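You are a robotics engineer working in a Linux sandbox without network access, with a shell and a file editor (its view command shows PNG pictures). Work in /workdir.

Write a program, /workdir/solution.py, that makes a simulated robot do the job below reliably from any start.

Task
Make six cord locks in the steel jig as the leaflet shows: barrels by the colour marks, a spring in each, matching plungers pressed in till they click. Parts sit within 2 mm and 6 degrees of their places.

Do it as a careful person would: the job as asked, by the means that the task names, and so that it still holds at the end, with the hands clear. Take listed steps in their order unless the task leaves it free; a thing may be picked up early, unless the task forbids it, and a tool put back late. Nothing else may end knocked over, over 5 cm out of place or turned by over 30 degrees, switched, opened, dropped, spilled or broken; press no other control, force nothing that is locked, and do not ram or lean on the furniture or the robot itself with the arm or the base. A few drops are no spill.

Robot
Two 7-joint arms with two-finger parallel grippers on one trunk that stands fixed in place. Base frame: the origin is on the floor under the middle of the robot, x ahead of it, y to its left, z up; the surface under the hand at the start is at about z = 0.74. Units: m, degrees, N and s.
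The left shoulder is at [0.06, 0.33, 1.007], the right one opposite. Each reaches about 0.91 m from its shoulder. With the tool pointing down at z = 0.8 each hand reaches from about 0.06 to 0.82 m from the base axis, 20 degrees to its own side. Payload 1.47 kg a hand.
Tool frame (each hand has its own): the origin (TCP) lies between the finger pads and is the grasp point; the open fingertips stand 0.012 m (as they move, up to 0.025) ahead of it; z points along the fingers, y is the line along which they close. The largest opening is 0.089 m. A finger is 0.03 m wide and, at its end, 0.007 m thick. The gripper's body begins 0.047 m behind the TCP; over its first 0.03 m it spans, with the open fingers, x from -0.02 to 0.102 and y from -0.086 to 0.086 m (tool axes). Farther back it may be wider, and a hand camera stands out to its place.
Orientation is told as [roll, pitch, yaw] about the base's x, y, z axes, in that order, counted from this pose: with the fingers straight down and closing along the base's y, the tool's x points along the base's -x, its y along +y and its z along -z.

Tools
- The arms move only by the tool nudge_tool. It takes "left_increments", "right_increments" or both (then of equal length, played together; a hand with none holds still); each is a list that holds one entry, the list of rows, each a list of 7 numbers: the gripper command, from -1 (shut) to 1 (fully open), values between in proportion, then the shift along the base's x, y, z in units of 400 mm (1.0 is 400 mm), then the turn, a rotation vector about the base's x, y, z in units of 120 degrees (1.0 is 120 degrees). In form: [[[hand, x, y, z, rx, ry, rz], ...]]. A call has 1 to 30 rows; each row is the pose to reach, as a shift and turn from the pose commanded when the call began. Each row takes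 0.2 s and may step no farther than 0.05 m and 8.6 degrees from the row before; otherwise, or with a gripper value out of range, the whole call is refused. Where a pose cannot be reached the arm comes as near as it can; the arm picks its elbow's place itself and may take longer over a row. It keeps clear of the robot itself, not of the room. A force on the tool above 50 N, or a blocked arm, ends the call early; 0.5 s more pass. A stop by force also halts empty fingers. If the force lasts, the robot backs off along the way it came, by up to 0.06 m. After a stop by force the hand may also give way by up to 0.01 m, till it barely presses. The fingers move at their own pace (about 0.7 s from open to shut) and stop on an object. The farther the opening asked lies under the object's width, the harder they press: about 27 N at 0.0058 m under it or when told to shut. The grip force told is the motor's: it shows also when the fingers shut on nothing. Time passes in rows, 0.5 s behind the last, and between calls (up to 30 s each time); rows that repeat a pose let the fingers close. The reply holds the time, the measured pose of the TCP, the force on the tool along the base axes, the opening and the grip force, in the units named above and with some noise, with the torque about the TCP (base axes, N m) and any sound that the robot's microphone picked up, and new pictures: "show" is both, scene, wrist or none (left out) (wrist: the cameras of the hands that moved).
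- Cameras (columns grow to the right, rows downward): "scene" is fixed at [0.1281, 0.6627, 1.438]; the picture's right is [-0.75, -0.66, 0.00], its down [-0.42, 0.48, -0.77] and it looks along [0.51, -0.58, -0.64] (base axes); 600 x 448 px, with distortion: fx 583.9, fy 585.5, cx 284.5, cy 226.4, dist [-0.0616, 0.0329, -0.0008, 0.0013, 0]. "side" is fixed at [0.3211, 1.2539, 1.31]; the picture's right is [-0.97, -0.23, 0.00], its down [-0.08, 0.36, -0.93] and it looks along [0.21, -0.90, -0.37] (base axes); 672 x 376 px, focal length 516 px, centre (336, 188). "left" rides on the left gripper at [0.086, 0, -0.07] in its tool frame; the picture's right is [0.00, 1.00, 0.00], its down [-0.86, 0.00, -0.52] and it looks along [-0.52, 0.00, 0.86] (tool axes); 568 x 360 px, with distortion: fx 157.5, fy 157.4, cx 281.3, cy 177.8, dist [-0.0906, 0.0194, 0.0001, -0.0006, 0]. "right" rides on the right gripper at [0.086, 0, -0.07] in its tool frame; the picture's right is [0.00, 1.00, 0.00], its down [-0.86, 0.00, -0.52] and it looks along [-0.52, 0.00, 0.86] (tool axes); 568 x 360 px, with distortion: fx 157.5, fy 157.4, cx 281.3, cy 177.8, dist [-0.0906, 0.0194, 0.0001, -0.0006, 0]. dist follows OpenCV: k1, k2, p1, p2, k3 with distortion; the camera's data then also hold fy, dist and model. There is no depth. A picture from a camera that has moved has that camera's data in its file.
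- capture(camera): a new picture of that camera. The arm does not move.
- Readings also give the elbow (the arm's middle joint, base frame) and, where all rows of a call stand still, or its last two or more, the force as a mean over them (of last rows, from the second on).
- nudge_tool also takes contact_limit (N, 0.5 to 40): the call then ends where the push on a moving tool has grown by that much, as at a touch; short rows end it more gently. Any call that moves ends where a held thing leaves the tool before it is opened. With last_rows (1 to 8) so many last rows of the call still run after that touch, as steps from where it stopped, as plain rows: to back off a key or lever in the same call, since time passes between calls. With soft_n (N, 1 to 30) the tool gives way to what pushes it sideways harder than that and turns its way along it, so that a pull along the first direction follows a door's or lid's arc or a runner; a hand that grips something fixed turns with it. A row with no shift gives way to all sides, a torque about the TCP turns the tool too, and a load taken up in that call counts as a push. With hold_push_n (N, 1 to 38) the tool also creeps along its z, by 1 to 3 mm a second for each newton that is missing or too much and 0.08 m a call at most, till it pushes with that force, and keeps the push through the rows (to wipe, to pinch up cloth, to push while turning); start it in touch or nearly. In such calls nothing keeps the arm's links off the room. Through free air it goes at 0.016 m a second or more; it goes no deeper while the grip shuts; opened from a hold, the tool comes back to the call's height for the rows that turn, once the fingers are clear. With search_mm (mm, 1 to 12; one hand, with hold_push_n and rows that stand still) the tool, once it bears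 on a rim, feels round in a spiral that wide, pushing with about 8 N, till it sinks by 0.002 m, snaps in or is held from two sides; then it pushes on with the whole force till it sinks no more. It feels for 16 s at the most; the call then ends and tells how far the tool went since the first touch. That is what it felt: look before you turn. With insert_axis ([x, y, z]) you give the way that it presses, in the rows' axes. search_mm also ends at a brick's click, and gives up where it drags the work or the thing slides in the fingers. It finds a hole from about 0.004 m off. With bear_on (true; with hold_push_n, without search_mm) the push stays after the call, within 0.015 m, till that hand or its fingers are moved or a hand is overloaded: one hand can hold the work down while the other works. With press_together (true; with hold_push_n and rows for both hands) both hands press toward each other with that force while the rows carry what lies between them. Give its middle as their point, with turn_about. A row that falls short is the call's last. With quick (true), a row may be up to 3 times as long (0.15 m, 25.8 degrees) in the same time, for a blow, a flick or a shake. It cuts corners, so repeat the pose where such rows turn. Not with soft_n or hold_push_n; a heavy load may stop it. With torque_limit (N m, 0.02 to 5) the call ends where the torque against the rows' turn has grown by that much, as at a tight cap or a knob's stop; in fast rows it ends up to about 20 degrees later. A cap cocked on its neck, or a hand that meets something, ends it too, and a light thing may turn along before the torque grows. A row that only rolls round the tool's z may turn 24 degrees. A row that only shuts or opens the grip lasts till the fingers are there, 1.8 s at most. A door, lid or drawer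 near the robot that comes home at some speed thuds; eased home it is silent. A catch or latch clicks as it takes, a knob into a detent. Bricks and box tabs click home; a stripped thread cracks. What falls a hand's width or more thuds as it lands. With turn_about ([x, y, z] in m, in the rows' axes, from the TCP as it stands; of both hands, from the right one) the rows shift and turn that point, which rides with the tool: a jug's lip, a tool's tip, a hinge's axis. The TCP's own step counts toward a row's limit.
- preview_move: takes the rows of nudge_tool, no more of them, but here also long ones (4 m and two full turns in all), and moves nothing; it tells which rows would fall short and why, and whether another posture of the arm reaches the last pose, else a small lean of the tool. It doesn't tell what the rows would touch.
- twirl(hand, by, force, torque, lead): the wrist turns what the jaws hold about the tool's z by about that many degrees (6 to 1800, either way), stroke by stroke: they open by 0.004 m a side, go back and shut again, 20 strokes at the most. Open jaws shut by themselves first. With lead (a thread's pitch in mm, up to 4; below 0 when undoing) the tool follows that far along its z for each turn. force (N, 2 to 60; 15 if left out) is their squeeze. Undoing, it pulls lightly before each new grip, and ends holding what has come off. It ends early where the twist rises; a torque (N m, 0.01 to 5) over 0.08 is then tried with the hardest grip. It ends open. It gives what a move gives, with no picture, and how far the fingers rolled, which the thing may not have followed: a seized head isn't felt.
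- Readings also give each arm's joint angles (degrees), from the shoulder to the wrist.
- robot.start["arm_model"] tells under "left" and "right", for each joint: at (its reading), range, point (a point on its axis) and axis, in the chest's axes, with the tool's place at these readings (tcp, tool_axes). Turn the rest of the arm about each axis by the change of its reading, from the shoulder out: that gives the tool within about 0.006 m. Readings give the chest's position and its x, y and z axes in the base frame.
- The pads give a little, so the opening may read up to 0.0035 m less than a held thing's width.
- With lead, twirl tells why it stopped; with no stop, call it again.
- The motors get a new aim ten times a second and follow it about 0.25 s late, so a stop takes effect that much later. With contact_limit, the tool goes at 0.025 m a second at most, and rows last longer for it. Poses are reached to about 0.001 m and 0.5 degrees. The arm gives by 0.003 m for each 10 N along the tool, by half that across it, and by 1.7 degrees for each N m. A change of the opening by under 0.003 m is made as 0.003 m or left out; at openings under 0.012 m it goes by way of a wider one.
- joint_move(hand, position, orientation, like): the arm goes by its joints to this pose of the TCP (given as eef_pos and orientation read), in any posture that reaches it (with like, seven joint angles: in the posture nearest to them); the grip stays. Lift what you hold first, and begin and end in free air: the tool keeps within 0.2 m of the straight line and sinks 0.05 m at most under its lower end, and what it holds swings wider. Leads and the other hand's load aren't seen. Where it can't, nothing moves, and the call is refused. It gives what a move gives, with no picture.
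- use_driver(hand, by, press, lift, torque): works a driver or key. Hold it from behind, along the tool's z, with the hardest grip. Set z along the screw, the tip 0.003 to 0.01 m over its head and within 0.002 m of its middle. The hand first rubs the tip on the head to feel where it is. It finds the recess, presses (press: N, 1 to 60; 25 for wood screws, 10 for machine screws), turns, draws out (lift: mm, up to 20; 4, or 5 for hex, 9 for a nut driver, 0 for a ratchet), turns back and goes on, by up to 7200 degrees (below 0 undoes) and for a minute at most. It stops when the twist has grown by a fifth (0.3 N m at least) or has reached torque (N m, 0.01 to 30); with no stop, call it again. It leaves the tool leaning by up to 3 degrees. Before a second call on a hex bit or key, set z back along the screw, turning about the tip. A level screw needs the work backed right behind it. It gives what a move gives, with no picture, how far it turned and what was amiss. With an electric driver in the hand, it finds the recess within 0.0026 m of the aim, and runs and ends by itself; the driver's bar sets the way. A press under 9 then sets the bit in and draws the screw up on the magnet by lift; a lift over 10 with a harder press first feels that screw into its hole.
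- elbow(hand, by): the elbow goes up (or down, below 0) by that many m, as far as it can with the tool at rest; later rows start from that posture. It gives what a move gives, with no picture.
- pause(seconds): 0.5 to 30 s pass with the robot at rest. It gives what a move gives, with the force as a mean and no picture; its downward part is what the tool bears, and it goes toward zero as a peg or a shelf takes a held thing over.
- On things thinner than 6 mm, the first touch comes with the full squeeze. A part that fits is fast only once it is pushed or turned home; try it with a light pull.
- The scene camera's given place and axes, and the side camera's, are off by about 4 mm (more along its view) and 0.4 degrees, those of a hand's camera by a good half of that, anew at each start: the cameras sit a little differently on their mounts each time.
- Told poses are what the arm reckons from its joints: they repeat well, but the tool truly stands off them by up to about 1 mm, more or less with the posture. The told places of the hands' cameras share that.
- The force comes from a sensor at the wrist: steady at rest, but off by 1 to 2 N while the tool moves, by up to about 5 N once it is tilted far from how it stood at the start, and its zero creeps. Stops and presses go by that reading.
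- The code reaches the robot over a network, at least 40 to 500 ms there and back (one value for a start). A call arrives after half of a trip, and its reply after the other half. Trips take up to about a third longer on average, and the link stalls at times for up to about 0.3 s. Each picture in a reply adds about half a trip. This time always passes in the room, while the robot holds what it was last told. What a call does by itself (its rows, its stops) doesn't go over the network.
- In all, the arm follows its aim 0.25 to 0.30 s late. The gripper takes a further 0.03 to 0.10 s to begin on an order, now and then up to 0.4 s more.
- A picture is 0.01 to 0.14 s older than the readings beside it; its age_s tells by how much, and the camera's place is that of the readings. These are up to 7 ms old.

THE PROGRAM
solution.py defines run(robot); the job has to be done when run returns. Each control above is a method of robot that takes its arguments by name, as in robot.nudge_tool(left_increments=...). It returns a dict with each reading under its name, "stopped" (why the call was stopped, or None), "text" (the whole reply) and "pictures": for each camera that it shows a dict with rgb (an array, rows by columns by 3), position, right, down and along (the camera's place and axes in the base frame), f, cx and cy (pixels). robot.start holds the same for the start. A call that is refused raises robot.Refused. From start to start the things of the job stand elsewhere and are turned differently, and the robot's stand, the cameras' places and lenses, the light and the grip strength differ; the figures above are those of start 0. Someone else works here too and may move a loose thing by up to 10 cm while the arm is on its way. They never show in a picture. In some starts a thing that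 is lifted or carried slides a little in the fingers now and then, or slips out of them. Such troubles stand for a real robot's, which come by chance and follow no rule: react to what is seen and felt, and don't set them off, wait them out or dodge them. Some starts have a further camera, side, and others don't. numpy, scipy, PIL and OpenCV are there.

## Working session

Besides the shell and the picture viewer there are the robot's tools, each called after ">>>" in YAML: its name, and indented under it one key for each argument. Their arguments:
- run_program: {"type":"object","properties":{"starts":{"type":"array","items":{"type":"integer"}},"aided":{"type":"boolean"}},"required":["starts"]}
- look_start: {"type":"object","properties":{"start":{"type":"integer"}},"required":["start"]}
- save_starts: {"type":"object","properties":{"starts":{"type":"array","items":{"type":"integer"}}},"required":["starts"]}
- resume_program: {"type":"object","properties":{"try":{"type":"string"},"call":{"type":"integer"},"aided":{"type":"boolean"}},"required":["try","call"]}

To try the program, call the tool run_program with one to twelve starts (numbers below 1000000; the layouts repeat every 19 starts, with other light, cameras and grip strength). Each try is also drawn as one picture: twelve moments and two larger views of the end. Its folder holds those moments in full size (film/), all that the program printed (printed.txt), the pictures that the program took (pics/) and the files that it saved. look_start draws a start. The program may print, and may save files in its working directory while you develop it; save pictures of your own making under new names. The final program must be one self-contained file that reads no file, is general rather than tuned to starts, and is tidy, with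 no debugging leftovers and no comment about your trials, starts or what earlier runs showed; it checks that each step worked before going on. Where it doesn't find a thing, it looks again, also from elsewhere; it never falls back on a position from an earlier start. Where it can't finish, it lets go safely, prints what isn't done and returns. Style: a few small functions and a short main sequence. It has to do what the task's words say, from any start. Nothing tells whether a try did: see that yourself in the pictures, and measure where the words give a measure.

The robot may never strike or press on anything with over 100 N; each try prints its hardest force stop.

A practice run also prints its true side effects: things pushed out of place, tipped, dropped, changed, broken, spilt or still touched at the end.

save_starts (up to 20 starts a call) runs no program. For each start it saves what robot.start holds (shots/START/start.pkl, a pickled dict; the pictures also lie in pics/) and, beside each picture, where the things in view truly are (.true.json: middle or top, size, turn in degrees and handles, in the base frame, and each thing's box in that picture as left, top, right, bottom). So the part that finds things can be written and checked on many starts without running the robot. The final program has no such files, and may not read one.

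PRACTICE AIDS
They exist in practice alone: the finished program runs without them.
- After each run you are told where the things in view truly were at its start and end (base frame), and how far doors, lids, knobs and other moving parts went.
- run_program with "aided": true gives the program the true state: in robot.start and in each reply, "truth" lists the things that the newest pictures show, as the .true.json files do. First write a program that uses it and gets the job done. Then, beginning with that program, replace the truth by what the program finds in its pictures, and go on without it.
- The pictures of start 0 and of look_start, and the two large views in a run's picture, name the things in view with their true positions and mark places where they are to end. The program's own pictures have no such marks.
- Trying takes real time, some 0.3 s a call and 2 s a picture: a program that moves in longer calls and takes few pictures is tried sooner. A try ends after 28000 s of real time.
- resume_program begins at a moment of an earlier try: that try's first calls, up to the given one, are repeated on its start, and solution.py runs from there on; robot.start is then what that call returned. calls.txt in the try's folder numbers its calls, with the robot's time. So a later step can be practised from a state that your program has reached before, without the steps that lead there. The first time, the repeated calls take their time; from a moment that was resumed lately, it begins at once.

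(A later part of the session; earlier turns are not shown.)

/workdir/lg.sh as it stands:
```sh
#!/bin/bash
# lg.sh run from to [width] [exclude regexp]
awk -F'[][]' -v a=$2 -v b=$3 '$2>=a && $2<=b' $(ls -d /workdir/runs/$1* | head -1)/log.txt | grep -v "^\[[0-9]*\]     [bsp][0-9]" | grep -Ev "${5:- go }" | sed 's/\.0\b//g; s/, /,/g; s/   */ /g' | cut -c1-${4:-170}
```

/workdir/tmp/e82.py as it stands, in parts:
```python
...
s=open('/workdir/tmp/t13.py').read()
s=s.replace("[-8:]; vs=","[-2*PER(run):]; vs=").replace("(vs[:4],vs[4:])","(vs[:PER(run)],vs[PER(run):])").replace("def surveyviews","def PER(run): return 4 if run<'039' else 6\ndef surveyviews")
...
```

View /workdir/runs/041_start86/film.png

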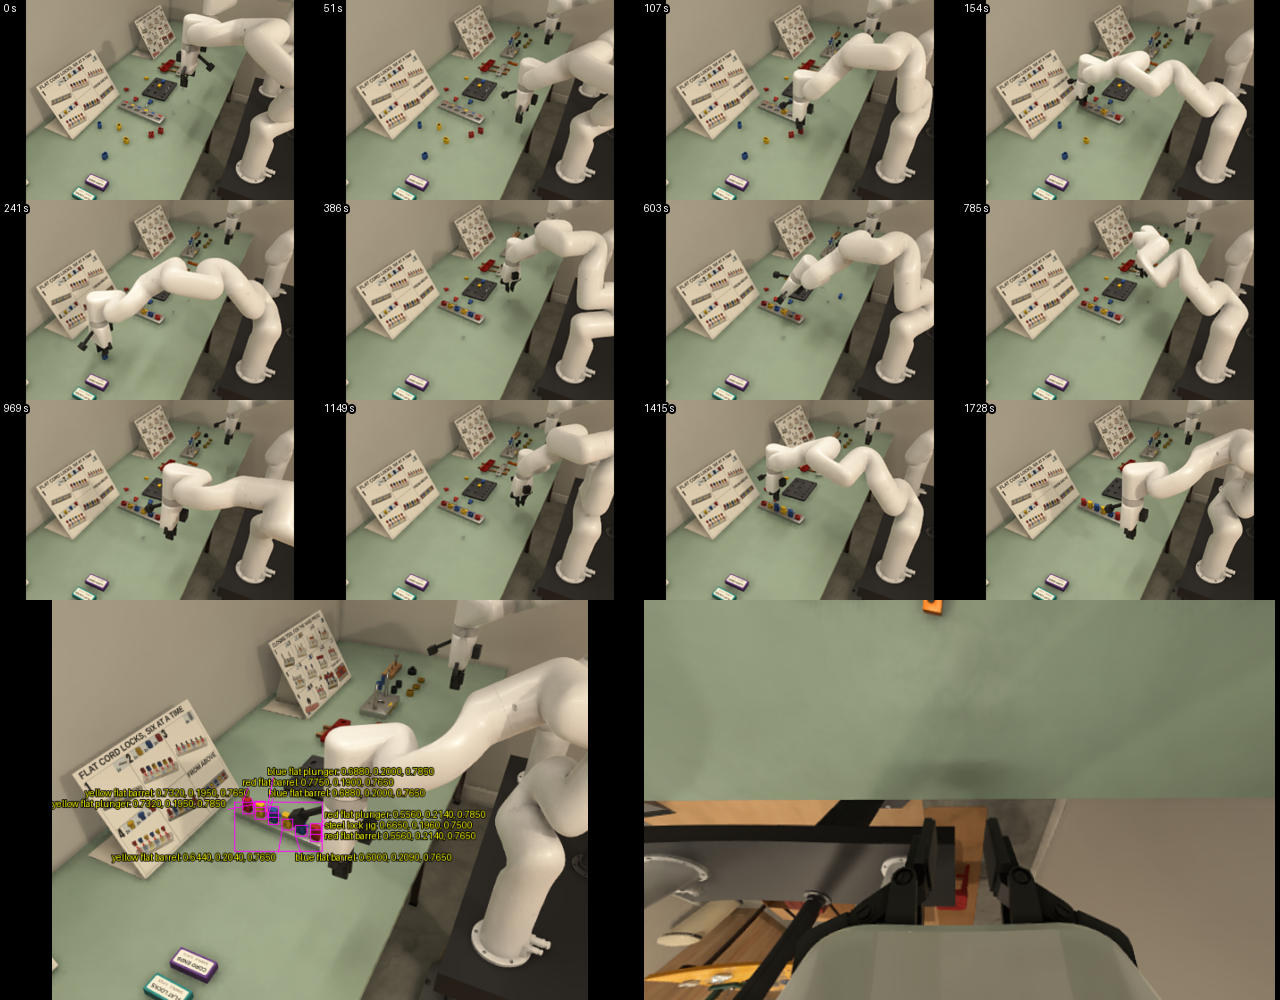

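```bash
cd /workdir; cp solution.py tmp/final_041.py; ls runs/041_start86 runs/041_start86/film; sed -n 690,1060p solution.py
```

```text
runs/041_start86:
calls.txt
film
film.png
pics
printed.txt
solution.py

runs/041_start86/film:
00_0s.png
01_51s.png
02_107s.png
03_154s.png
04_241s.png
05_386s.png
06_603s.png
07_785s.png
08_969s.png
09_1149s.png
10_1415s.png
11_1728s.png
        """Bring the tool to a pose by the joints, in the posture that is nearest to this one."""
        turned = Rotation.from_matrix(pose[:3, :3] @ np.diag([-1, 1, -1])).as_euler("xyz", degrees=True)
        self.reply = self.robot.joint_move(hand=self.side, position=pose[:3, 3].tolist(), orientation=turned.tolist(),
                                           like=like.tolist())

    def straighten(self):
        """Go home, into the posture that leaves the joints the most room; a wound-up arm first unwinds in steps."""
        try:
            self.swing(tool_pose(self.home), POSTURE)
        except self.robot.Refused:
            first = np.linalg.inv(self.linkage(self.angles)) @ self.tool
            for angles in np.linspace(self.angles, UNWOUND, 7)[1:]:
                with suppress(self.robot.Refused):
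                    self.swing(self.linkage(angles) @ first, angles)
            self.swing(tool_pose(self.home), POSTURE)
        self.aim = self.home.copy()

    @property
    def angles(self):
        return np.array(self.reply[self.side + "_joint angles"])

    @property
    def contorted(self):
        return (abs(self.angles[[0, 2, 4]]) > (75, 75, 115)).any()

    @property
    def tool(self):
        turned = Rotation.from_euler("xyz", self.reply[self.side + "_orientation"], degrees=True).as_matrix()
        return frame(turned @ np.diag([-1, 1, -1]), self.reply[self.side + "_eef_pos"])

    @property
    def width(self):
        return self.reply[self.side + "_width"]

    @property
    def held(self):
        """The part in the fingers, where it now is."""
        return replace(self.load, pose=self.tool @ self.load.pose)

    def unwound(self, aim):
        """The same aim, with its heading counted from the arm's outward direction."""
        outward = bearing(aim[:3] - self.shoulder)
        return np.array([*aim[:3], outward + wrapped(aim[3] - outward), aim[4]])

    def strain(self, aim):
        """How awkward an aim is for the arm; infinite if it is beyond it."""
        along = tool_pose(aim)[:3, 2]
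        wrist = aim[:3] - 0.2468 * along - self.shoulder
        stretch = np.hypot(wrist @ along, np.linalg.norm(np.cross(wrist, along)) - 0.076)
        twist, across = abs(wrapped(aim[3] - bearing(aim[:3] - self.shoulder))), -self.sign * aim[1]
        on_trunk = -self.sign * wrist[1] - wrist[0] > 0.29
        if not 0.2 < stretch < 0.636 or twist > 135 or across > 0.25 or on_trunk or not -31 <= aim[4] <= 61:
            return np.inf
        limits = [stretch - 0.6, 0.24 - stretch, 0.22 - apart(wrist, -self.shoulder), across / 4]
        return abs(aim[4]) / 20 + (twist / 100) ** 2 + np.maximum(limits, 0).sum() / 0.025

    def send(self, shifts, turns, **options):
        grip = np.full((len(shifts), 1), self.opening / OPEN * 2 - 1)
        rows = np.hstack([grip, shifts / 0.4, turns / 120]).tolist()
        self.reply = self.robot.nudge_tool(**{self.side + "_increments": [rows]}, **options)
        place, self.clicked = self.tool[:3, 3], self.clicked or "snap" in self.reply["text"]
        self.aim = np.append(place + (self.aim[:3] + shifts[-1] - place).clip(-0.0006, 0.0006), self.aim[3:])

    def go(self, *aims):
        """Move through these aims in straight lines."""
        steps = [self.aim]
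        for aim in aims:
            way = aim - steps[-1]
            count = np.ceil(max(np.linalg.norm(way[:3]) / 0.04, abs(way[3:]).sum() / 7, 1e-3))
            steps += list(np.linspace(steps[-1], aim, int(count) + 1)[1:])
        for batch in np.array_split(steps[1:] + steps[-1:], len(steps) // 22 + 1):
            turns = Rotation.from_matrix([tool_pose(aim)[:3, :3] @ self.tool[:3, :3].T for aim in batch])
            self.send(batch[:, :3] - self.aim[:3], turns.as_rotvec(degrees=True))
            axis = self.tool[:3, 0]
            self.aim[3:] = batch[-1, 3] + wrapped(bearing(axis) - batch[-1, 3]), np.degrees(np.arcsin(axis[2]))
            if self.reply["stopped"]:
                raise Trouble("the move was stopped: " + self.reply["stopped"])
        if not np.allclose(self.tool, tool_pose(aims[-1]), atol=(0.04, 0.04, 0.04, 0.003)):
            raise Trouble("the hand fell short of its aim")

    def shift(self, vector, pace=0.02, **options):
        """Move by so much as the hand stands, in steps no longer than the pace."""
        shifts = np.linspace(np.zeros(3), vector, int(min(np.linalg.norm(vector) / pace + 2, 30)))[1:]
        self.send(shifts, 0 * shifts, **options)

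    def rise(self, height):
        self.shift(height * UP)

    def push(self, height, force, pace):
        """Go straight down to this height, or till the hand meets this force; how far above it the hand ends."""
        self.shift((height - self.aim[2]) * UP, pace, contact_limit=force)
        return self.aim[2] - height

    def lower(self, height, pace):
        """Go down gently; an early touch counts only if it is felt twice."""
        short = self.push(height, 4, pace)
        return short if short < 5 * MM else self.push(height, 4, pace)

    def feel(self, height):
        """Feel round for the hole under the held part and push it in; how far above this height the hand ends."""
        self.send(np.zeros((3, 3)), np.zeros((3, 3)), hold_push_n=9, search_mm=5, insert_axis=[0, 0, -1])
        return self.aim[2] - height

    def grip(self, opening):
        self.opening = opening
        self.send(np.zeros((3, 3)), np.zeros((3, 3)))

    def look(self):
        picture = self.robot.capture(camera=self.side)["pictures"][self.side]
        return View(picture, self.tool, self.width, self.mount)


# ---------------------------------------------------------------- choosing grips

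PLAY = 9 * MM
TILTS = (-10, -2, 0, 2, 10, 20, 30, 40, 50, 60)   # any tilt but 0 holds a part near the pads' lower edge


class Relief:
    """The heights of the things on the table, to keep a hand off them."""

    def __init__(self, heights, solids):
        for solid in solids:
            heights = np.where(footprint(solid), np.maximum(heights, np.float32(solid[:, 2].max())), heights)
        self.tight, self.roomy = cv2.dilate(heights, disc(1)), cv2.dilate(heights, disc(3))

    def crowding(self, aim, opening):
        """Nothing where the hand has room, something where it has little, infinite where it would touch."""
        points = apply(tool_pose(aim), np.vstack(fingers(round(opening, 3)) + [BODY] + [WRIST] * int(aim[4] > 35)))
        if (lookup(self.tight, points) > points[:, 2]).any():
            return np.inf
        return 2.0 * (lookup(self.roomy, points) > points[:, 2]).any()


def headings(part):
    """The headings at which level jaws lie flat against the part."""
    if part.kind is SPRING and part.upright:
        return list(range(0, 360, 15))
    return [bearing(axis) + side for axis in part.pose[:3, :3].T if abs(axis[2]) < 0.3 for side in (90, -90)]


def faced(part, heading):
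    """A spring has no top: count as its top the upper end, or the one that points away from this heading."""
    if part.kind is SPRING and part.pose[:3, 2] @ (turn("z", heading)[:, 0] - 2 * UP) > 0:
        return part.reversed
    return part


def pinch(part, heading, tilt, edgewise=False):
    """The aim at which the pads hold the part, if need be with their very edge, and its width between them."""
    points, axes = apply(part.pose, part.kind.points), tool_pose((0, 0, 0, heading, tilt))[:3, :3]
    across, end = points @ axes[:, 1], faced(part, heading).top
    spot = part.place + (UP if part.kind is BARREL and end[2] < -0.7 else end) * part.kind.grip
    spot += axes[:, 1] * ((across.max() + across.min()) / 2 - spot @ axes[:, 1])
    depth, (sine, _, cosine) = min(spot[2] - points[:, 2].min() - 1.5 * MM, part.kind.depth), abs(axes[2])
    inset = 1.5 * MM if edgewise else depth / (sine + cosine)
    on_pad = (np.sign(tilt) * (inset - 15 * MM), 0, reach_of_tips(np.ptp(across)) - (depth - inset * sine) / cosine)
    return aim_for(on_pad, spot, heading, tilt), np.ptp(across)


def aim_for(riding, point, heading, tilt):
    """The aim that brings a point that rides with the tool to this point."""
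    return np.array([*(point - tool_pose((0, 0, 0, heading, tilt))[:3, :3] @ riding), heading, tilt])


def in_hand(part, aim):
    return replace(part, pose=np.linalg.inv(tool_pose(aim)) @ faced(part, aim[3]).pose, surface=-np.inf)


@dataclass(eq=False)
class Way:
    """A way to stand over something of this width with a hand."""
    cost: float
    arm: Arm
    aim: np.ndarray
    width: float
    edgewise: bool = False   # whether the pads hold it only with their edge
    askew: bool = False      # whether they close on its corners, which does to get it out of a tight place

    def resembles(self, arm, aim):
        return (arm is self.arm and apart(aim, self.aim) < 0.03
                and abs(wrapped(aim[3] - self.aim[3])) < 40 and abs(aim[4] - self.aim[4]) < 15)


def cheapest(ways):
    return min((way for way in ways if way and way.cost < np.inf), key=lambda way: way.cost, default=None)


class Planner:
    """Weighs the ways to take one part and to put it somewhere; a way like one that has failed costs more."""

    def __init__(self, arms, relief, failures):
        self.arms, self.relief, self.failures = arms, relief, failures
        self.sequel = lru_cache(None)(self.sequel)

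    def way(self, arm, aim, width, extra=0):
        cost = arm.strain(aim) + extra + 3 * sum(way.resembles(arm, aim) for way in self.failures)
        if cost < np.inf:
            cost += self.relief.crowding(aim, width + PLAY)
        return Way(cost, arm, arm.unwound(aim), width)

    def grip(self, part, put, askew=False):
        """The way to take the part that costs least, together with the way that put finds to put it down."""
        ways, best = [], None
        for heading, tilt, edgewise in product(range(0, 360, 15) if askew else headings(part), TILTS, (False, True)):
            aim, width = pinch(part, heading, tilt, edgewise)
            ways += [replace(self.way(arm, aim, width, 6 * edgewise), edgewise=edgewise, askew=askew) for arm in self.arms]
        for way in sorted(ways, key=lambda way: way.cost):
            if way.cost >= (best.cost if best else np.inf):
                break
            then = put(way.arm, in_hand(part, way.aim), way.width, way.aim[4])
            best = cheapest([best, then and replace(way, cost=way.cost + then.cost)])
        return best

    def into(self, jig, pocket, arm, load, width, tilt):
        """The best way to bring an upright part to its place in the jig.

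        A spring jams unless it is let go in the middle of the oblong bore, so the jaws should close along that.
        """
        middle = np.append(jig.pocket(pocket)[:2], load.kind.seat)
        if load.kind is SPRING:
            turns = [(angle, 4 * abs(np.cos(np.radians(angle)))) for angle in range(0, 360, 30)]
        else:
            turns = [(angle + 90 * (width > 22 * MM), 0) for angle in (0, 180)]
        return cheapest(self.way(arm, aim_for(load.place, middle, bearing(jig.pose[:, 0]) + angle, tilt), width, extra)
                        for angle, extra in turns)

    def upon(self, jig, pocket):
        """The best way to stand on a plunger in the jig with the lowest edge of the shut fingertips."""
        top, ways = np.append(jig.pocket(pocket)[:2], PLUNGER.seat + 14 * MM), []
        for arm, angle, tilt in product(self.arms, range(0, 360, 90), range(0, 61, 10)):
            edge = (-15 * MM * np.sign(tilt), 0, reach_of_tips(0))
            aim = aim_for(edge, top, bearing(jig.pose[:, 0]) + angle, tilt)
            ways.append(self.way(arm, aim, 0, tilt / 20 + 0.7 * (apart(aim, arm.aim) > 0.15)))
        return cheapest(ways)

    def around(self, part, lean):
        """The best way to close the jaws on a part in the jig, along its lean if that can be done."""
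        return cheapest(self.way(arm, *pinch(part, heading, tilt), 3 * abs(np.cos(np.radians(heading - bearing(lean)))))
                        for arm, heading, tilt in product(self.arms, headings(part), range(0, 31, 10)))

    def sequel(self, x, y, heading):
        """What it will cost to stand up a part that is left lying here with its foot toward this heading."""
        aim = np.array([x, y, TABLE + 0.03, heading, TILTS[-1]])
        return min([self.way(arm, aim, 0.02).cost for arm in self.arms] + [15])

    def onto(self, spots, arm, load, width, tilt):
        """The best way to set a part down on one of these spots: upright, or else a step nearer to that."""
        up = tool_pose((0, 0, 0, 0, tilt))[:3, :3] @ load.top
        lean, slack = np.degrees(np.arctan2(up[0], up[2])), load.kind.lean
        if up[2] < -0.7:
            swings = [(80, 0), (-80, 0), (60, 1), (-60, 1)]
        elif abs(up[1]) > 0.7:
            swings = [(0, 7)]
        else:
            swings = [(lean, 0), (lean - np.sign(lean) * slack, 1.5)] + [(0, 7)] * int(abs(lean) > 60)
        ways = []
        for (swing, extra), heading, spot in product(swings, range(0, 360, 45), spots):
            axes = tool_pose((0, 0, 0, heading, tilt + swing))[:3, :3]
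            pose = resting(load.kind, axes @ load.pose[:3, :3], spot, TABLE)
            aim = aim_for(load.place, pose[:3, 3], heading, tilt + swing)
            drop = max(TABLE + 1.5 * MM - aim[2] - (fingers(round(width, 3))[0] @ axes[2]).min(), 0)
            top = axes @ load.top
            if drop < (5 * MM if top[2] > 0.9 else 15 * MM):
                later = 0 if top[2] > 0.9 else self.sequel(*spot[:2], round(bearing(-top) / 15) * 15)
                ways.append(self.way(arm, raised(aim, drop), width, extra + drop / 0.003 + later))
        return cheapest(ways)


# ---------------------------------------------------------------- the workplace

MIDDLE = (0.45, 0.03)


class Bench:
    """The two arms, and what is known of the things on the table."""

    def __init__(self, robot):
        self.arms = [Arm(robot, "right"), Arm(robot, "left")]
        self.jig, self.board, self.parts, self.heights = None, [], [], np.full(CELLS, TABLE, np.float32)
        self.progress = [0] * len(POCKETS)   # how many of the stages each pocket is through
        self.locked = [False] * len(POCKETS)
        self.presses, self.leans, self.checked = [0] * len(POCKETS), {}, set()
        self.attempt, self.failures, self.surveyed = None, [], False
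        self.troubles = self.detours = 0     # both since the last part went in

    def fitted(self, kind, pocket):
        """A part as it sits in this pocket."""
        middle = {BARREL: BARREL.seat, SPRING: BARREL_TOP - 19 * MM, PLUNGER: PLUNGER.seat - MM}[kind]
        pose = frame(self.jig.pose[:3, :3], np.append(self.jig.pocket(pocket)[:2], middle))
        return Part(kind, self.colour_for(kind, pocket), pose, JIG_TOP)

    def colour_for(self, kind, pocket):
        return WIRE if kind is SPRING else self.jig.colours[pocket]

    def lock(self, pocket):
        return [self.fitted(kind, pocket) for kind in STAGES[:self.progress[pocket]]]

    def locks(self):
        return [solid for pocket in range(len(POCKETS)) for part in self.lock(pocket) for solid in part.solids]

    def fixtures(self):
        return [apply(self.jig.pose, JIG)] + self.board + self.locks() if self.jig else []

    def solids(self, without=None):
        return self.fixtures() + [solid for part in self.parts if part is not without for solid in part.solids]

    def relief(self, without=None):
        return Relief(self.heights, self.solids(without))

    def planner(self, without=None):
        return Planner(self.arms, self.relief(without), self.failures)

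    def floors_at(self, point):
        """The levels on which a part can rest at this point."""
        if any(lookup(~grown(~footprint(board), 3), point) for board in self.board):
            return SLOT_FLOOR, BOARD_TOP
        return (JIG_TOP, POCKET_FLOOR) if lookup(footprint(apply(self.jig.pose, JIG)), point) else (TABLE,)

    def suited(self, views, colour):
        """The views in which to look for this colour: steel passes for wire, so the jig is left out for that."""
        return [view.without([apply(self.jig.pose, JIG)]) if colour == WIRE else view for view in views]

    def spots(self):
        """A few clear places that both arms reach."""
        room = cv2.distanceTransform(np.uint8(abs(self.relief().tight - TABLE) < MM), cv2.DIST_L2, 3) * CELL
        places = box(range(360, 561, 20), range(-160, 261, 20), [0])
        chosen = []
        for place in sorted(places, key=lambda p: 0.2 * apart(p, MIDDLE) - min(lookup(room, p), 0.09)):
            if lookup(room, place) > 0.03 and all(apart(place, other) > 0.07 for other in chosen):
                chosen.append(place)
        return chosen[:3]

    def travel(self, arm, aim):
        """Bring a hand over an aim and down to it, with the other hand out of the way."""
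        for other in self.arms:
            if other is not arm and apart(other.aim, other.home) > 0.01:
                self.park(other)
        relief = self.relief()
        route = [raised(end, max(CRUISE - end[2], 0)) for end in (arm.aim, aim)]
        if any(relief.crowding(step, arm.opening) for step in np.linspace(*route, 12)[1:-1]):
            route[1:1] = [np.array([min(end[0], 0.58), *end[1:]]) for end in route]
        arm.go(*route, aim)

    def park(self, arm):
        """Bring a hand home, or as near to it as its posture lets it, and straighten the arm."""
        try:
            self.travel(arm, arm.home)
        except Trouble:
            if arm.reply["stopped"] or arm.aim[2] < CRUISE:
                raise
        arm.straighten()

    def photograph(self, arm):
        """Six pictures over this arm's half of the table; after trouble from somewhat other places."""
        if arm.contorted:
            self.park(arm)
        views, arm.opening = [], OPEN
        aside = np.random.uniform(-0.05, 0.05) * (self.troubles > 0)
        rows, (near, far) = [(0.33, 0), (0.48, 10), (0.64, 30)], (0.21, 0.47) if arm.sign > 0 else (-0.03, -0.27)
        for y, (x, tilt) in [*product([far], rows), *product([near], rows[::-1])]:
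            self.travel(arm, np.array([x, y + aside, 0.87, 0, tilt]))
            views.append(arm.look())
        arm.mount = arm.mount @ mount_error(views)
        return [View(*view.shot, arm.mount) for view in views]

    def survey(self):
        """Find the jig, the board, the loose parts and all that is in the way."""
        views = self.photograph(self.arms[0]) + self.photograph(self.arms[1])
        jig = find_jig(views)
        if jig is None:
```

```bash
cd /workdir; sed -n 1060,1420p solution.py; ls runs/041_start86/pics | tail -12
```

```text
        if jig is None:
            raise Trouble("the jig isn't to be seen")
        self.jig, self.board, self.parts = jig, find_board(views), [part for part in self.parts if part.jammed]
        hidden = self.locks() + [apply(jig.pose, mark) for mark in MARKS] + [part.solids[0] for part in self.parts]
        barred = ~grown(~bulk(clutter(views, self.fixtures()), 7), 10)
        self.parts += find_parts(views, COLOURS, self.floors_at, hidden, barred)
        barred = grown(bulk(clutter(views, self.solids()), 5), 4) | footprint(apply(jig.pose, JIG))
        self.parts += find_parts(self.suited(views, WIRE), [WIRE], self.floors_at, hidden, barred)
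        self.heights, self.surveyed = clutter(views, self.solids()), True

    def finished(self):
        return (min(self.progress) == len(STAGES) and len(self.checked) == len(POCKETS)
                and not self.unpressed() and not self.leans)

    def unpressed(self):
        return [pocket for pocket, count in enumerate(self.progress)
                if count == len(STAGES) and not self.locked[pocket] and self.presses[pocket] < 2]


# ---------------------------------------------------------------- the steps

def lookout(arm, aim, point, relief):
    """An aim like this one from which the camera looks down on the point past the fingers; or else one over it."""
    height = CRUISE - (0 if arm.load else 0.014)
    for tilt, swing in product((min(aim[4], 10), 20, 30), (0, 30, -30, 60, -60, 90, -90, 120, -120)):
        trial = aim_for(CAMERA, point, aim[3] + swing, tilt)
        trial = arm.unwound(raised(trial, height - trial[2]))
        if arm.strain(trial) < np.inf and relief.crowding(trial, arm.opening) < np.inf:
            return trial
    return raised(aim, height - aim[2])


def choose(bench, kind):
    """The next part to take, the way to take it, and its pocket; None for a pocket means a clear spot."""
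    def rank(part):
        failures = sum(apart(way.aim, part.place) < 0.02 for way in bench.failures)
        return failures, part.quality < (0.62 if kind is SPRING else 0.75), not part.upright, apart(part.place, bench.jig.pose[:, 3])

    pockets = [i for i, count in enumerate(bench.progress) if count == STAGES.index(kind)]
    colours = [bench.colour_for(kind, pocket) for pocket in pockets]
    wanted = sorted((part for part in bench.parts if part.kind is kind and part.colour in colours), key=rank)
    near = [part.place for part in wanted] + [bench.jig.pocket(pocket) for pocket in pockets]
    blocking = [part for part in bench.parts if part not in wanted and any(apart(part.place, p) < 0.04 for p in near)]
    spots = bench.spots()
    for part in wanted + blocking * bool(wanted):
        planner, handy = bench.planner(part), apart(part.place, MIDDLE) < 0.17
        for pocket, colour in zip(pockets, colours) if part in wanted and part.upright and not part.puzzling else ():
            free = all(apart(other.place, bench.jig.pocket(pocket)) > 0.024 or other is part or other.kind is SPRING
                       for other in bench.parts)
            way = free and part.colour == colour and planner.grip(part, partial(planner.into, bench.jig, pocket))
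            if way and (way.cost < 8 or handy):
                return part, way, pocket
        way = planner.grip(part, partial(planner.onto, spots))
        if way:
            return part, way, None
    for part in wanted:
        planner = bench.planner(part)
        way = planner.grip(part, partial(planner.onto, spots), askew=True)
        if way:
            return part, way, None
    return None


def examine(bench, part, way):
    """Look at a part from straight above and at a slant, ending over its grip; the part as it is seen from there."""
    arm, bench.attempt = way.arm, way
    if arm.contorted:
        bench.park(arm)
    arm.opening = way.width + PLAY
    behind = way.aim + (*turn("z", way.aim[3])[:2, 0] * -0.09, CRUISE - way.aim[2], 0, 0)
    steep = way.aim[4] > 30 and part.kind is not SPRING and arm.strain(behind) < np.inf
    bench.travel(arm, behind if steep else lookout(arm, way.aim, part.place, bench.relief()))
    views = [arm.look()]
    bench.travel(arm, raised(way.aim, CRUISE - 0.014 - way.aim[2]))
    if arm.push(way.aim[2] + 0.03, 12, 0.01) > 3 * MM:
        raise Trouble(f"something is in the way over the {part.kind.name}")
    views = bench.suited(views + [arm.look()], part.colour)
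    for chosen in (views, views[1:], views[:1]):
        seen = identify(chosen, part.colour, part.place, bench.floors_at(part.place), part)
        if convincing(seen):
            seen.looks, seen.jammed, bench.parts[bench.parts.index(part)] = part.looks + 1, part.jammed, seen
            return seen
        if seen and seen.quality < 0.1:
            break
    bench.parts.remove(part)
    raise Trouble(f"the {part.kind.name} isn't where it seemed to be")


def reconsider(bench, kind):
    """Look closely at a part that has the colour of a missing one but was taken for another kind."""
    colours = [bench.colour_for(kind, i) for i, count in enumerate(bench.progress) if count == STAGES.index(kind)]
    for part in sorted(bench.parts, key=lambda part: part.quality):
        if part.colour in colours and not part.looks:
            planner = bench.planner(part)
            way = planner.grip(part, partial(planner.onto, bench.spots()))
            if way:
                part.kind = kind
                return examine(bench, part, way)
    raise Trouble(f"no {kind.name} is in sight that a hand can take")


def take(bench, part, way):
    """Lift a part; False if from close by it turns out to need another grip. A puzzling one is taken as planned."""
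    arm, (heading, tilt), seen = way.arm, way.aim[3:], examine(bench, part, way)
    turned = 0 if way.askew else min((wrapped(other - heading) for other in headings(seen)), key=abs)
    now, before = faced(seen, heading).top, faced(part, heading).top
    if seen.kind is not part.kind or now @ before < 0.9 or abs(now[2] - before[2]) > 0.1 or abs(turned) > 20:
        if not part.puzzling:
            return False
        seen.kind, seen.pose, turned = part.kind, part.pose, 0
    aim, width = pinch(seen, heading + turned, tilt, way.edgewise)
    arm.go(np.array([*aim[:2], arm.aim[2], *aim[3:]]))
    if arm.lower(aim[2], 0.005) > 3 * MM:
        raise Trouble(f"the fingers met something on the way down to the {part.kind.name}")
    arm.grip(0)
    shut = arm.width
    if not (5 * MM if way.askew or part.puzzling else width - 4.5 * MM) < shut < width + 1.5 * MM:
        arm.grip(width + PLAY)
        raise Trouble(f"the fingers shut to {shut / MM:.1f} mm on the {part.kind.name}")
    arm.load, arm.tilt = in_hand(seen, aim), tilt
    arm.load.pose[[0, 2], 3] = apply(np.linalg.inv(arm.tool), seen.place)[[0, 2]]
    bench.parts.remove(seen)
    arm.rise(0.03)
    return True


def check_grip(arm):
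    if arm.width < 5 * MM:
        raise Trouble(f"the {arm.load.kind.name} has slipped out of the fingers")


def let_go(arm):
    arm.grip(arm.width + PLAY)
    arm.load = None
    arm.rise(0.03)


def clear_spot(bench, arm):
    """The aim at which the held part rests on a clear spot."""
    check_grip(arm)
    way = bench.attempt = bench.planner().onto(bench.spots(), arm, arm.load, arm.width, arm.tilt)
    if way is None:
        raise Trouble("there is no clear spot to set the part down")
    return way.aim


def pour(bench, arm, aim):
    """Turn the held barrel's mouth down close over the table, so that its spring slides out."""
    bench.travel(arm, np.append(aim[:4], arm.tilt))
    arm.go(aim)
    arm.rise(0.015)
    bench.parts.append(Part(SPRING, WIRE, resting(SPRING, np.eye(3), arm.held.place, TABLE)))
    arm.load.jammed = bench.surveyed = False


def set_down(bench, arm):
    """Put the held part on a clear spot, upright if that can be done."""
    aim = clear_spot(bench, arm)
    if arm.load.jammed and tool_pose(aim)[2, :3] @ arm.load.top > 0.7:
        pour(bench, arm, raised(aim, 0.015))
        aim = clear_spot(bench, arm)
    bench.travel(arm, raised(aim, 0.03))
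    check_grip(arm)
    arm.lower(aim[2] - 1 * MM, 0.003)
    part = replace(arm.held, surface=TABLE, looks=0)
    let_go(arm)
    bench.parts.append(part)


def inspect(bench, arm, aim, pocket):
    """Look down on a pocket: find the jig afresh, and note how far its lock has come and what is amiss with it."""
    bench.travel(arm, lookout(arm, aim, bench.jig.pocket(pocket), bench.relief()))
    view = arm.look()
    jig = bench.jig.seen_in([view])
    if jig is None:
        raise Trouble("the jig is no longer where it was")
    bench.jig, pose = jig, frame(jig.pose[:3, :3], jig.pocket(pocket))
    count = contents(view, pose, jig.colours[pocket], bench.progress[pocket])
    bench.progress[pocket] = count and max(bench.progress[pocket], WITH_BARREL)
    lean = lean_of(view, pose, bench.lock(pocket)) if count else np.zeros(3)
    if np.linalg.norm(lean) > 2.5 * MM:
        bench.leans[pocket] = lean
        raise Trouble(f"the barrel leans in pocket {pocket + 1}")
    if count == JAMMED:
        bench.progress[pocket] = EMPTY
        bench.parts.append(replace(bench.fitted(BARREL, pocket), jammed=True))
        raise Trouble(f"the spring has jammed in pocket {pocket + 1}")
    bench.progress[pocket], bench.locked[pocket] = count, bench.locked[pocket] and count == WITH_PLUNGER
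    return count


def line_up(bench, arm, aim, pocket):
    """From close over a barrel, the aim that has it in the middle between the jaws."""
    barrel, jaws = bench.fitted(BARREL, pocket), arm.tool[:3, 1]
    pose, agreed = refine([arm.look()], barrel.model, barrel.pose, (2, 2, 0.01, 0.01, 0.01, 1), (4, 3, 2.5))
    aim = aim + (*jaws * ((pose[:3, 3] - barrel.place) @ jaws) * (agreed > 15), 0, 0)
    arm.go(raised(aim, 0.02))
    return aim


def sink(arm, aim, long_way):
    """Lower the held part into its hole, feeling for that if it lands on the rim."""
    kind = arm.load.kind
    beyond = 1 * MM if kind is SPRING else 3 * MM
    short = arm.lower(aim[2] - beyond, 0.002) - beyond
    check_grip(arm)
    for _ in range(2):
        short = arm.feel(aim[2]) if short > 2 * MM and kind is not PLUNGER else short
    if short > 3.5 * MM:
        raise Trouble(f"the {kind.name} stops {short / MM:.1f} mm short of its seat")
    astray = (aim - arm.aim)[:3] @ long_way
    if kind is SPRING and abs(astray) > 0.7 * MM:
        arm.shift(astray * long_way)


def insert(bench, arm, pocket):
    """Bring the held part to its place in the jig and let it go there."""
    check_grip(arm)
    kind, yaw = arm.load.kind, bearing(bench.jig.pose[:, 0])
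    way = bench.attempt = bench.planner().into(bench.jig, pocket, arm, arm.load, arm.width, arm.tilt)
    if way is None:
        raise Trouble("the pocket can't be reached with this grip")
    if inspect(bench, arm, way.aim, pocket) != STAGES.index(kind):
        raise Trouble(f"pocket {pocket + 1} isn't ready for its {kind.name}")
    heading = way.aim[3] + wrapped(bearing(bench.jig.pose[:, 0]) - yaw)
    aim = aim_for(arm.load.place, np.append(bench.jig.pocket(pocket)[:2], kind.seat), heading, arm.tilt)
    bench.travel(arm, raised(aim, 0.022))
    aim = aim if kind is BARREL else line_up(bench, arm, aim, pocket)
    check_grip(arm)
    arm.clicked = False
    sink(arm, aim, bench.jig.pose[:3, 0])
    bench.progress[pocket], bench.locked[pocket] = STAGES.index(kind) + 1, kind is PLUNGER and arm.clicked
    let_go(arm)
    if inspect(bench, arm, aim, pocket) <= STAGES.index(kind):
        raise Trouble(f"the {kind.name} isn't to be seen in pocket {pocket + 1}")
    bench.failures = [way for way in bench.failures if apart(way.aim, aim) > 0.03]
    bench.detours = bench.troubles = 0


def reseat(bench, pocket):
    """Pinch the top of a lock that leans, and draw it over the middle of its pocket."""
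    lean, top = bench.leans.pop(pocket), bench.lock(pocket)[2 * (bench.progress[pocket] == len(STAGES))]
    way = bench.attempt = bench.planner().around(top, lean)
    if way is None:
        raise Trouble(f"no hand can straighten the lock in pocket {pocket + 1}")
    arm = way.arm
    arm.opening = way.width + 1.5 * PLAY
    bench.travel(arm, way.aim + (*lean[:2], 0.03, 0, 0))
    arm.lower(way.aim[2] + 4 * MM, 0.003)
    arm.grip(0)
    arm.shift((way.aim - arm.aim)[:3] * (1, 1, 0), 0.002, contact_limit=8)
    let_go(arm)
    inspect(bench, arm, way.aim, pocket)


def review(bench, pocket):
    """Have a last look at a finished lock."""
    bench.checked.add(pocket)
    way = bench.planner().upon(bench.jig, pocket)
    if way and inspect(bench, way.arm, way.aim, pocket) != len(STAGES):
        raise Trouble(f"the lock in pocket {pocket + 1} isn't whole")


def press(bench, pocket):
    """Press a plunger in with the shut fingertips till it clicks."""
    bench.presses[pocket] += 1
    way = bench.attempt = bench.planner().upon(bench.jig, pocket)
    if way is None:
        raise Trouble(f"no hand can press the plunger in pocket {pocket + 1}")
    arm = way.arm
    arm.opening, arm.clicked = 0, False
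    bench.travel(arm, raised(way.aim, 0.03))
    arm.grip(0)
    for force in (22, 30, 38):
        arm.go(raised(way.aim, 0.006))
        arm.push(way.aim[2] - force * 0.8 * MM - 0.004, force, 0.002)
        arm.rise(0.04)
        bench.locked[pocket] = arm.clicked
        if arm.clicked:
            return
    raise Trouble(f"the plunger in pocket {pocket + 1} doesn't click")


def advance(bench):
    """Do the next thing that the earliest unfinished stage needs."""
    if not bench.surveyed:
        clear_hands(bench)
        bench.survey()
    if bench.leans:
        return reseat(bench, min(bench.leans))
    if bench.unpressed():
        return press(bench, bench.unpressed()[0])
    if min(bench.progress) == len(STAGES):
        return review(bench, min(set(range(len(POCKETS))) - bench.checked))
    kind, bench.detours = STAGES[min(bench.progress)], bench.detours + 1
    if bench.detours > 7:
        raise Trouble(f"no {kind.name} gets any nearer to the jig")
    plan = choose(bench, kind)
    if plan is None:
        return reconsider(bench, kind)
    part, way, pocket = plan
    if not take(bench, part, way):
        return None
    return set_down(bench, way.arm) if pocket is None else insert(bench, way.arm, pocket)


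def clear_hands(bench):
    """Raise both hands and set down what they hold."""
    for arm in bench.arms:
        if arm.opening == 0 and not arm.load:
            arm.grip(arm.width + PLAY)
        arm.rise(max(CRUISE - arm.aim[2], 0))
        if arm.load and arm.contorted:
            bench.park(arm)
        if arm.load and arm.width > 5 * MM:
            set_down(bench, arm)
        arm.load = None


def withdraw(bench):
    clear_hands(bench)
    for arm in bench.arms:
        bench.travel(arm, arm.home)


def tried(robot, bench, step):
    """Whether a step went well; if not, its way is shunned and the table is to be surveyed anew."""
    try:
        step(bench)
    except (Trouble, robot.Refused) as trouble:
        print("Trouble:", trouble)
        bench.failures += [bench.attempt] * (bench.attempt is not None)
        bench.attempt, bench.troubles, bench.detours, bench.surveyed = None, bench.troubles + 1, 0, False
        return False
    return True


def report(bench):
    for pocket, count in enumerate(bench.progress):
        if count < len(STAGES):
            print(f"Not done: pocket {pocket + 1} lacks its", ", ".join(kind.name for kind in STAGES[count:]))
        elif not bench.locked[pocket]:
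            print(f"Not done: the plunger in pocket {pocket + 1} has not clicked")
    print(sum(bench.locked), "of", len(POCKETS), "cord locks are made.")


def run(robot):
    bench = Bench(robot)
    for _ in range(150):
        if bench.troubles > 12 or bench.finished():
            break
        tried(robot, bench, advance)
    any(tried(robot, bench, withdraw) for _ in range(4))
    report(bench)
895_left.json
895_left.png
897_left.json
897_left.png
899_left.json
899_left.png
901_left.json
901_left.png
903_left.json
903_left.png
905_left.json
905_left.png
```

```bash
cd /workdir; cat > tmp/last.py <<'E'
import sys,glob,re,cv2,numpy as np
runs=sorted(glob.glob('runs/%s_start*'%sys.argv[1]),key=lambda s:int(s.split('start')[1]))
tiles=[]
for r in runs:
    p=sorted(glob.glob(r+'/pics/*_left.png')+glob.glob(r+'/pics/*_right.png'),key=lambda s:int(s.split('/')[-1].split('_')[0]))
    im=cv2.imread(p[-3])[0:200,84:484]
    im=cv2.resize(im,None,fx=1.25,fy=1.25,interpolation=cv2.INTER_CUBIC)
    cv2.putText(im,r.split('start')[1],(5,20),0,0.7,(255,255,255),2)
    tiles.append(im)
while len(tiles)%3: tiles.append(tiles[0]*0)
cv2.imwrite('tmp/a.png',np.vstack([np.hstack(tiles[i:i+3]) for i in range(0,len(tiles),3)]))
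E
python3 tmp/last.py 041; grep -c -i "snap\|click" runs/041_start*/calls.txt; tail -5 runs/041_start86/calls.txt | cut -c1-300
```

```text
runs/041_start76/calls.txt:0
runs/041_start77/calls.txt:0
runs/041_start78/calls.txt:0
runs/041_start79/calls.txt:0
runs/041_start80/calls.txt:0
runs/041_start81/calls.txt:0
runs/041_start82/calls.txt:0
runs/041_start83/calls.txt:0
runs/041_start84/calls.txt:0
runs/041_start85/calls.txt:0
runs/041_start86/calls.txt:0
runs/041_start87/calls.txt:0
843 1719.1 s nudge_tool
844 1722.8 s nudge_tool
845 1724.0 s joint_move
846 1725.7 s nudge_tool
847 1727.4 s nudge_tool
```

View /workdir/tmp/a.png

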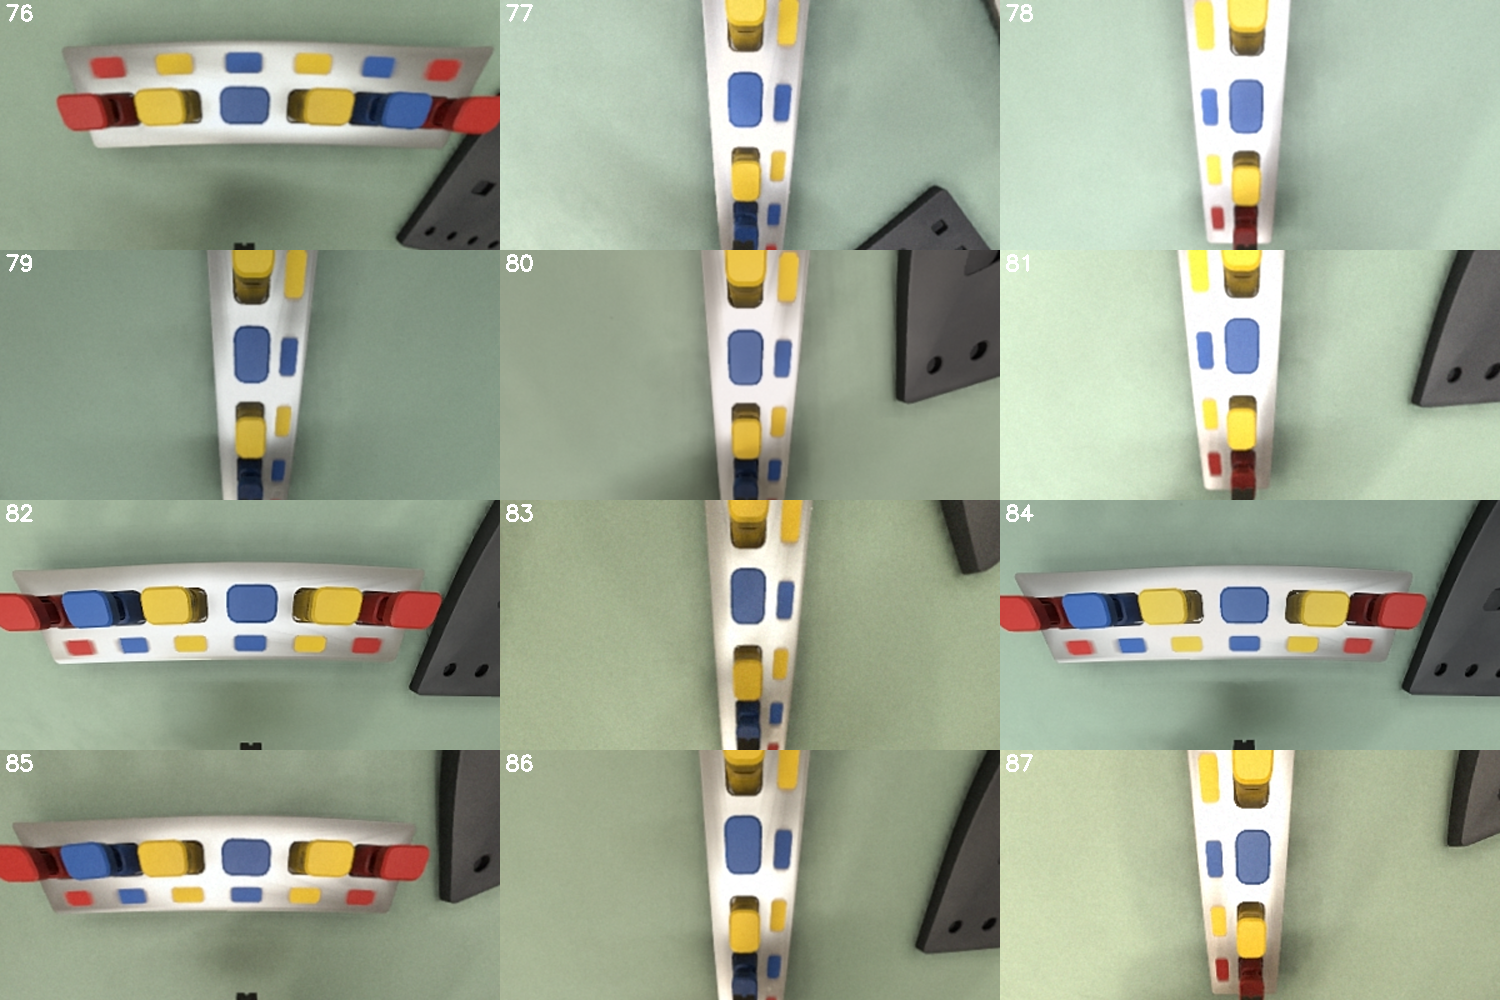

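```bash
cd /workdir; cat > tmp/last6.py <<'E'
import sys,glob,re,cv2,numpy as np
rows=[]
for r in sys.argv[1:]:
    r='runs/'+r
    p=sorted(glob.glob(r+'/pics/*_left.png')+glob.glob(r+'/pics/*_right.png'),key=lambda s:int(s.split('/')[-1].split('_')[0]))
    t=[cv2.resize(cv2.imread(q)[0:170,200:370],None,fx=1.4,fy=1.4,interpolation=cv2.INTER_CUBIC) for q in p[-6:]]
    cv2.putText(t[0],r.split('start')[1],(5,20),0,0.7,(255,255,255),2)
    rows.append(np.hstack(t))
cv2.imwrite('tmp/a.png',np.vstack(rows))
E
python3 tmp/last6.py 041_start80 041_start86; ./lg.sh 040_start73 262 300 210 | head -70
```

```text
[265] lower f=12 short=0 [425.7,33.2,799.1,-46,60] F [2.7,0.6,2.2] w 26.7
[266] seen barrel4@[438.4,20,752.8] up=[0.71,-0.71,-0] yaw=90 q=0.89 TRUE blue barrel d=[0.6,-1,0.2] yaw=-55 tilt=90
[268] lower f=4 short=0 [425.4,32.9,769.1,-45,60] F [2.6,0.6,2] w 26.7
[272] reply: ['left hand out of reach,approached as far as the arm can: row 8 (row 8: joint 1 at its end (1 is at the shoulder); short by 0 m and 4 degrees)']
[272] GO FAILED left ([451.7,8.2,788.4,-45,60],[164.1,-62,-126.2,148.4,4.1,-66.8,-53.3]) -> [[451.7,8.3,788.4,-45,-30]] at [451.7,8.3,788.8,-45,8] [0.2,8.1,135] [175.4,-81.3,-92.4,95.7,92.7,-81,-133.7] 888|righ
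[272] Trouble: the hand fell short of its aim
[283] straighten l J [-23,-23,-1,141,0,62,-24]
[285] reply: ['left hand out of reach,approached as far as the arm can: row 11 (row 11: joint 1,6 at its end (1 is at the shoulder); short by 0.001 m and 6 degre']
[285] GO FAILED left ([411.7,68.3,788.4,-45,60],[158.5,-57.2,-132.6,160.6,-5.4,-71.7,-48.7]) -> [[411.7,68.3,788.4,-45,-30]] at [411.4,68.3,788.4,-45,-10] [-0.1,-10.2,134.9] [175.2,-84.4,-92.8,93.3,102.3,-94.4,
[285] Trouble: the hand fell short of its aim
[296] straighten l J [-23,-23,-1,140,0,62,-24]
[298] reply: ['left hand out of reach,approached as far as the arm can: row 10 (row 10: joint 1,6 at its end (1 is at the shoulder); short by 0.001 m and 7 degre']
[298] GO FAILED left ([491.7,68.3,788.4,-45,60],[145.8,-64,-122.4,150.2,-0.8,-56.2,-62]) -> [[491.7,68.3,788.4,-45,-30]] at [491.6,69,788.4,-45,-2] [0.2,-2,135.2] [175.2,-89.1,-87.1,80.4,91.6,-94.6,-149.1] p_fo
[298] Trouble: the hand fell short of its aim
```

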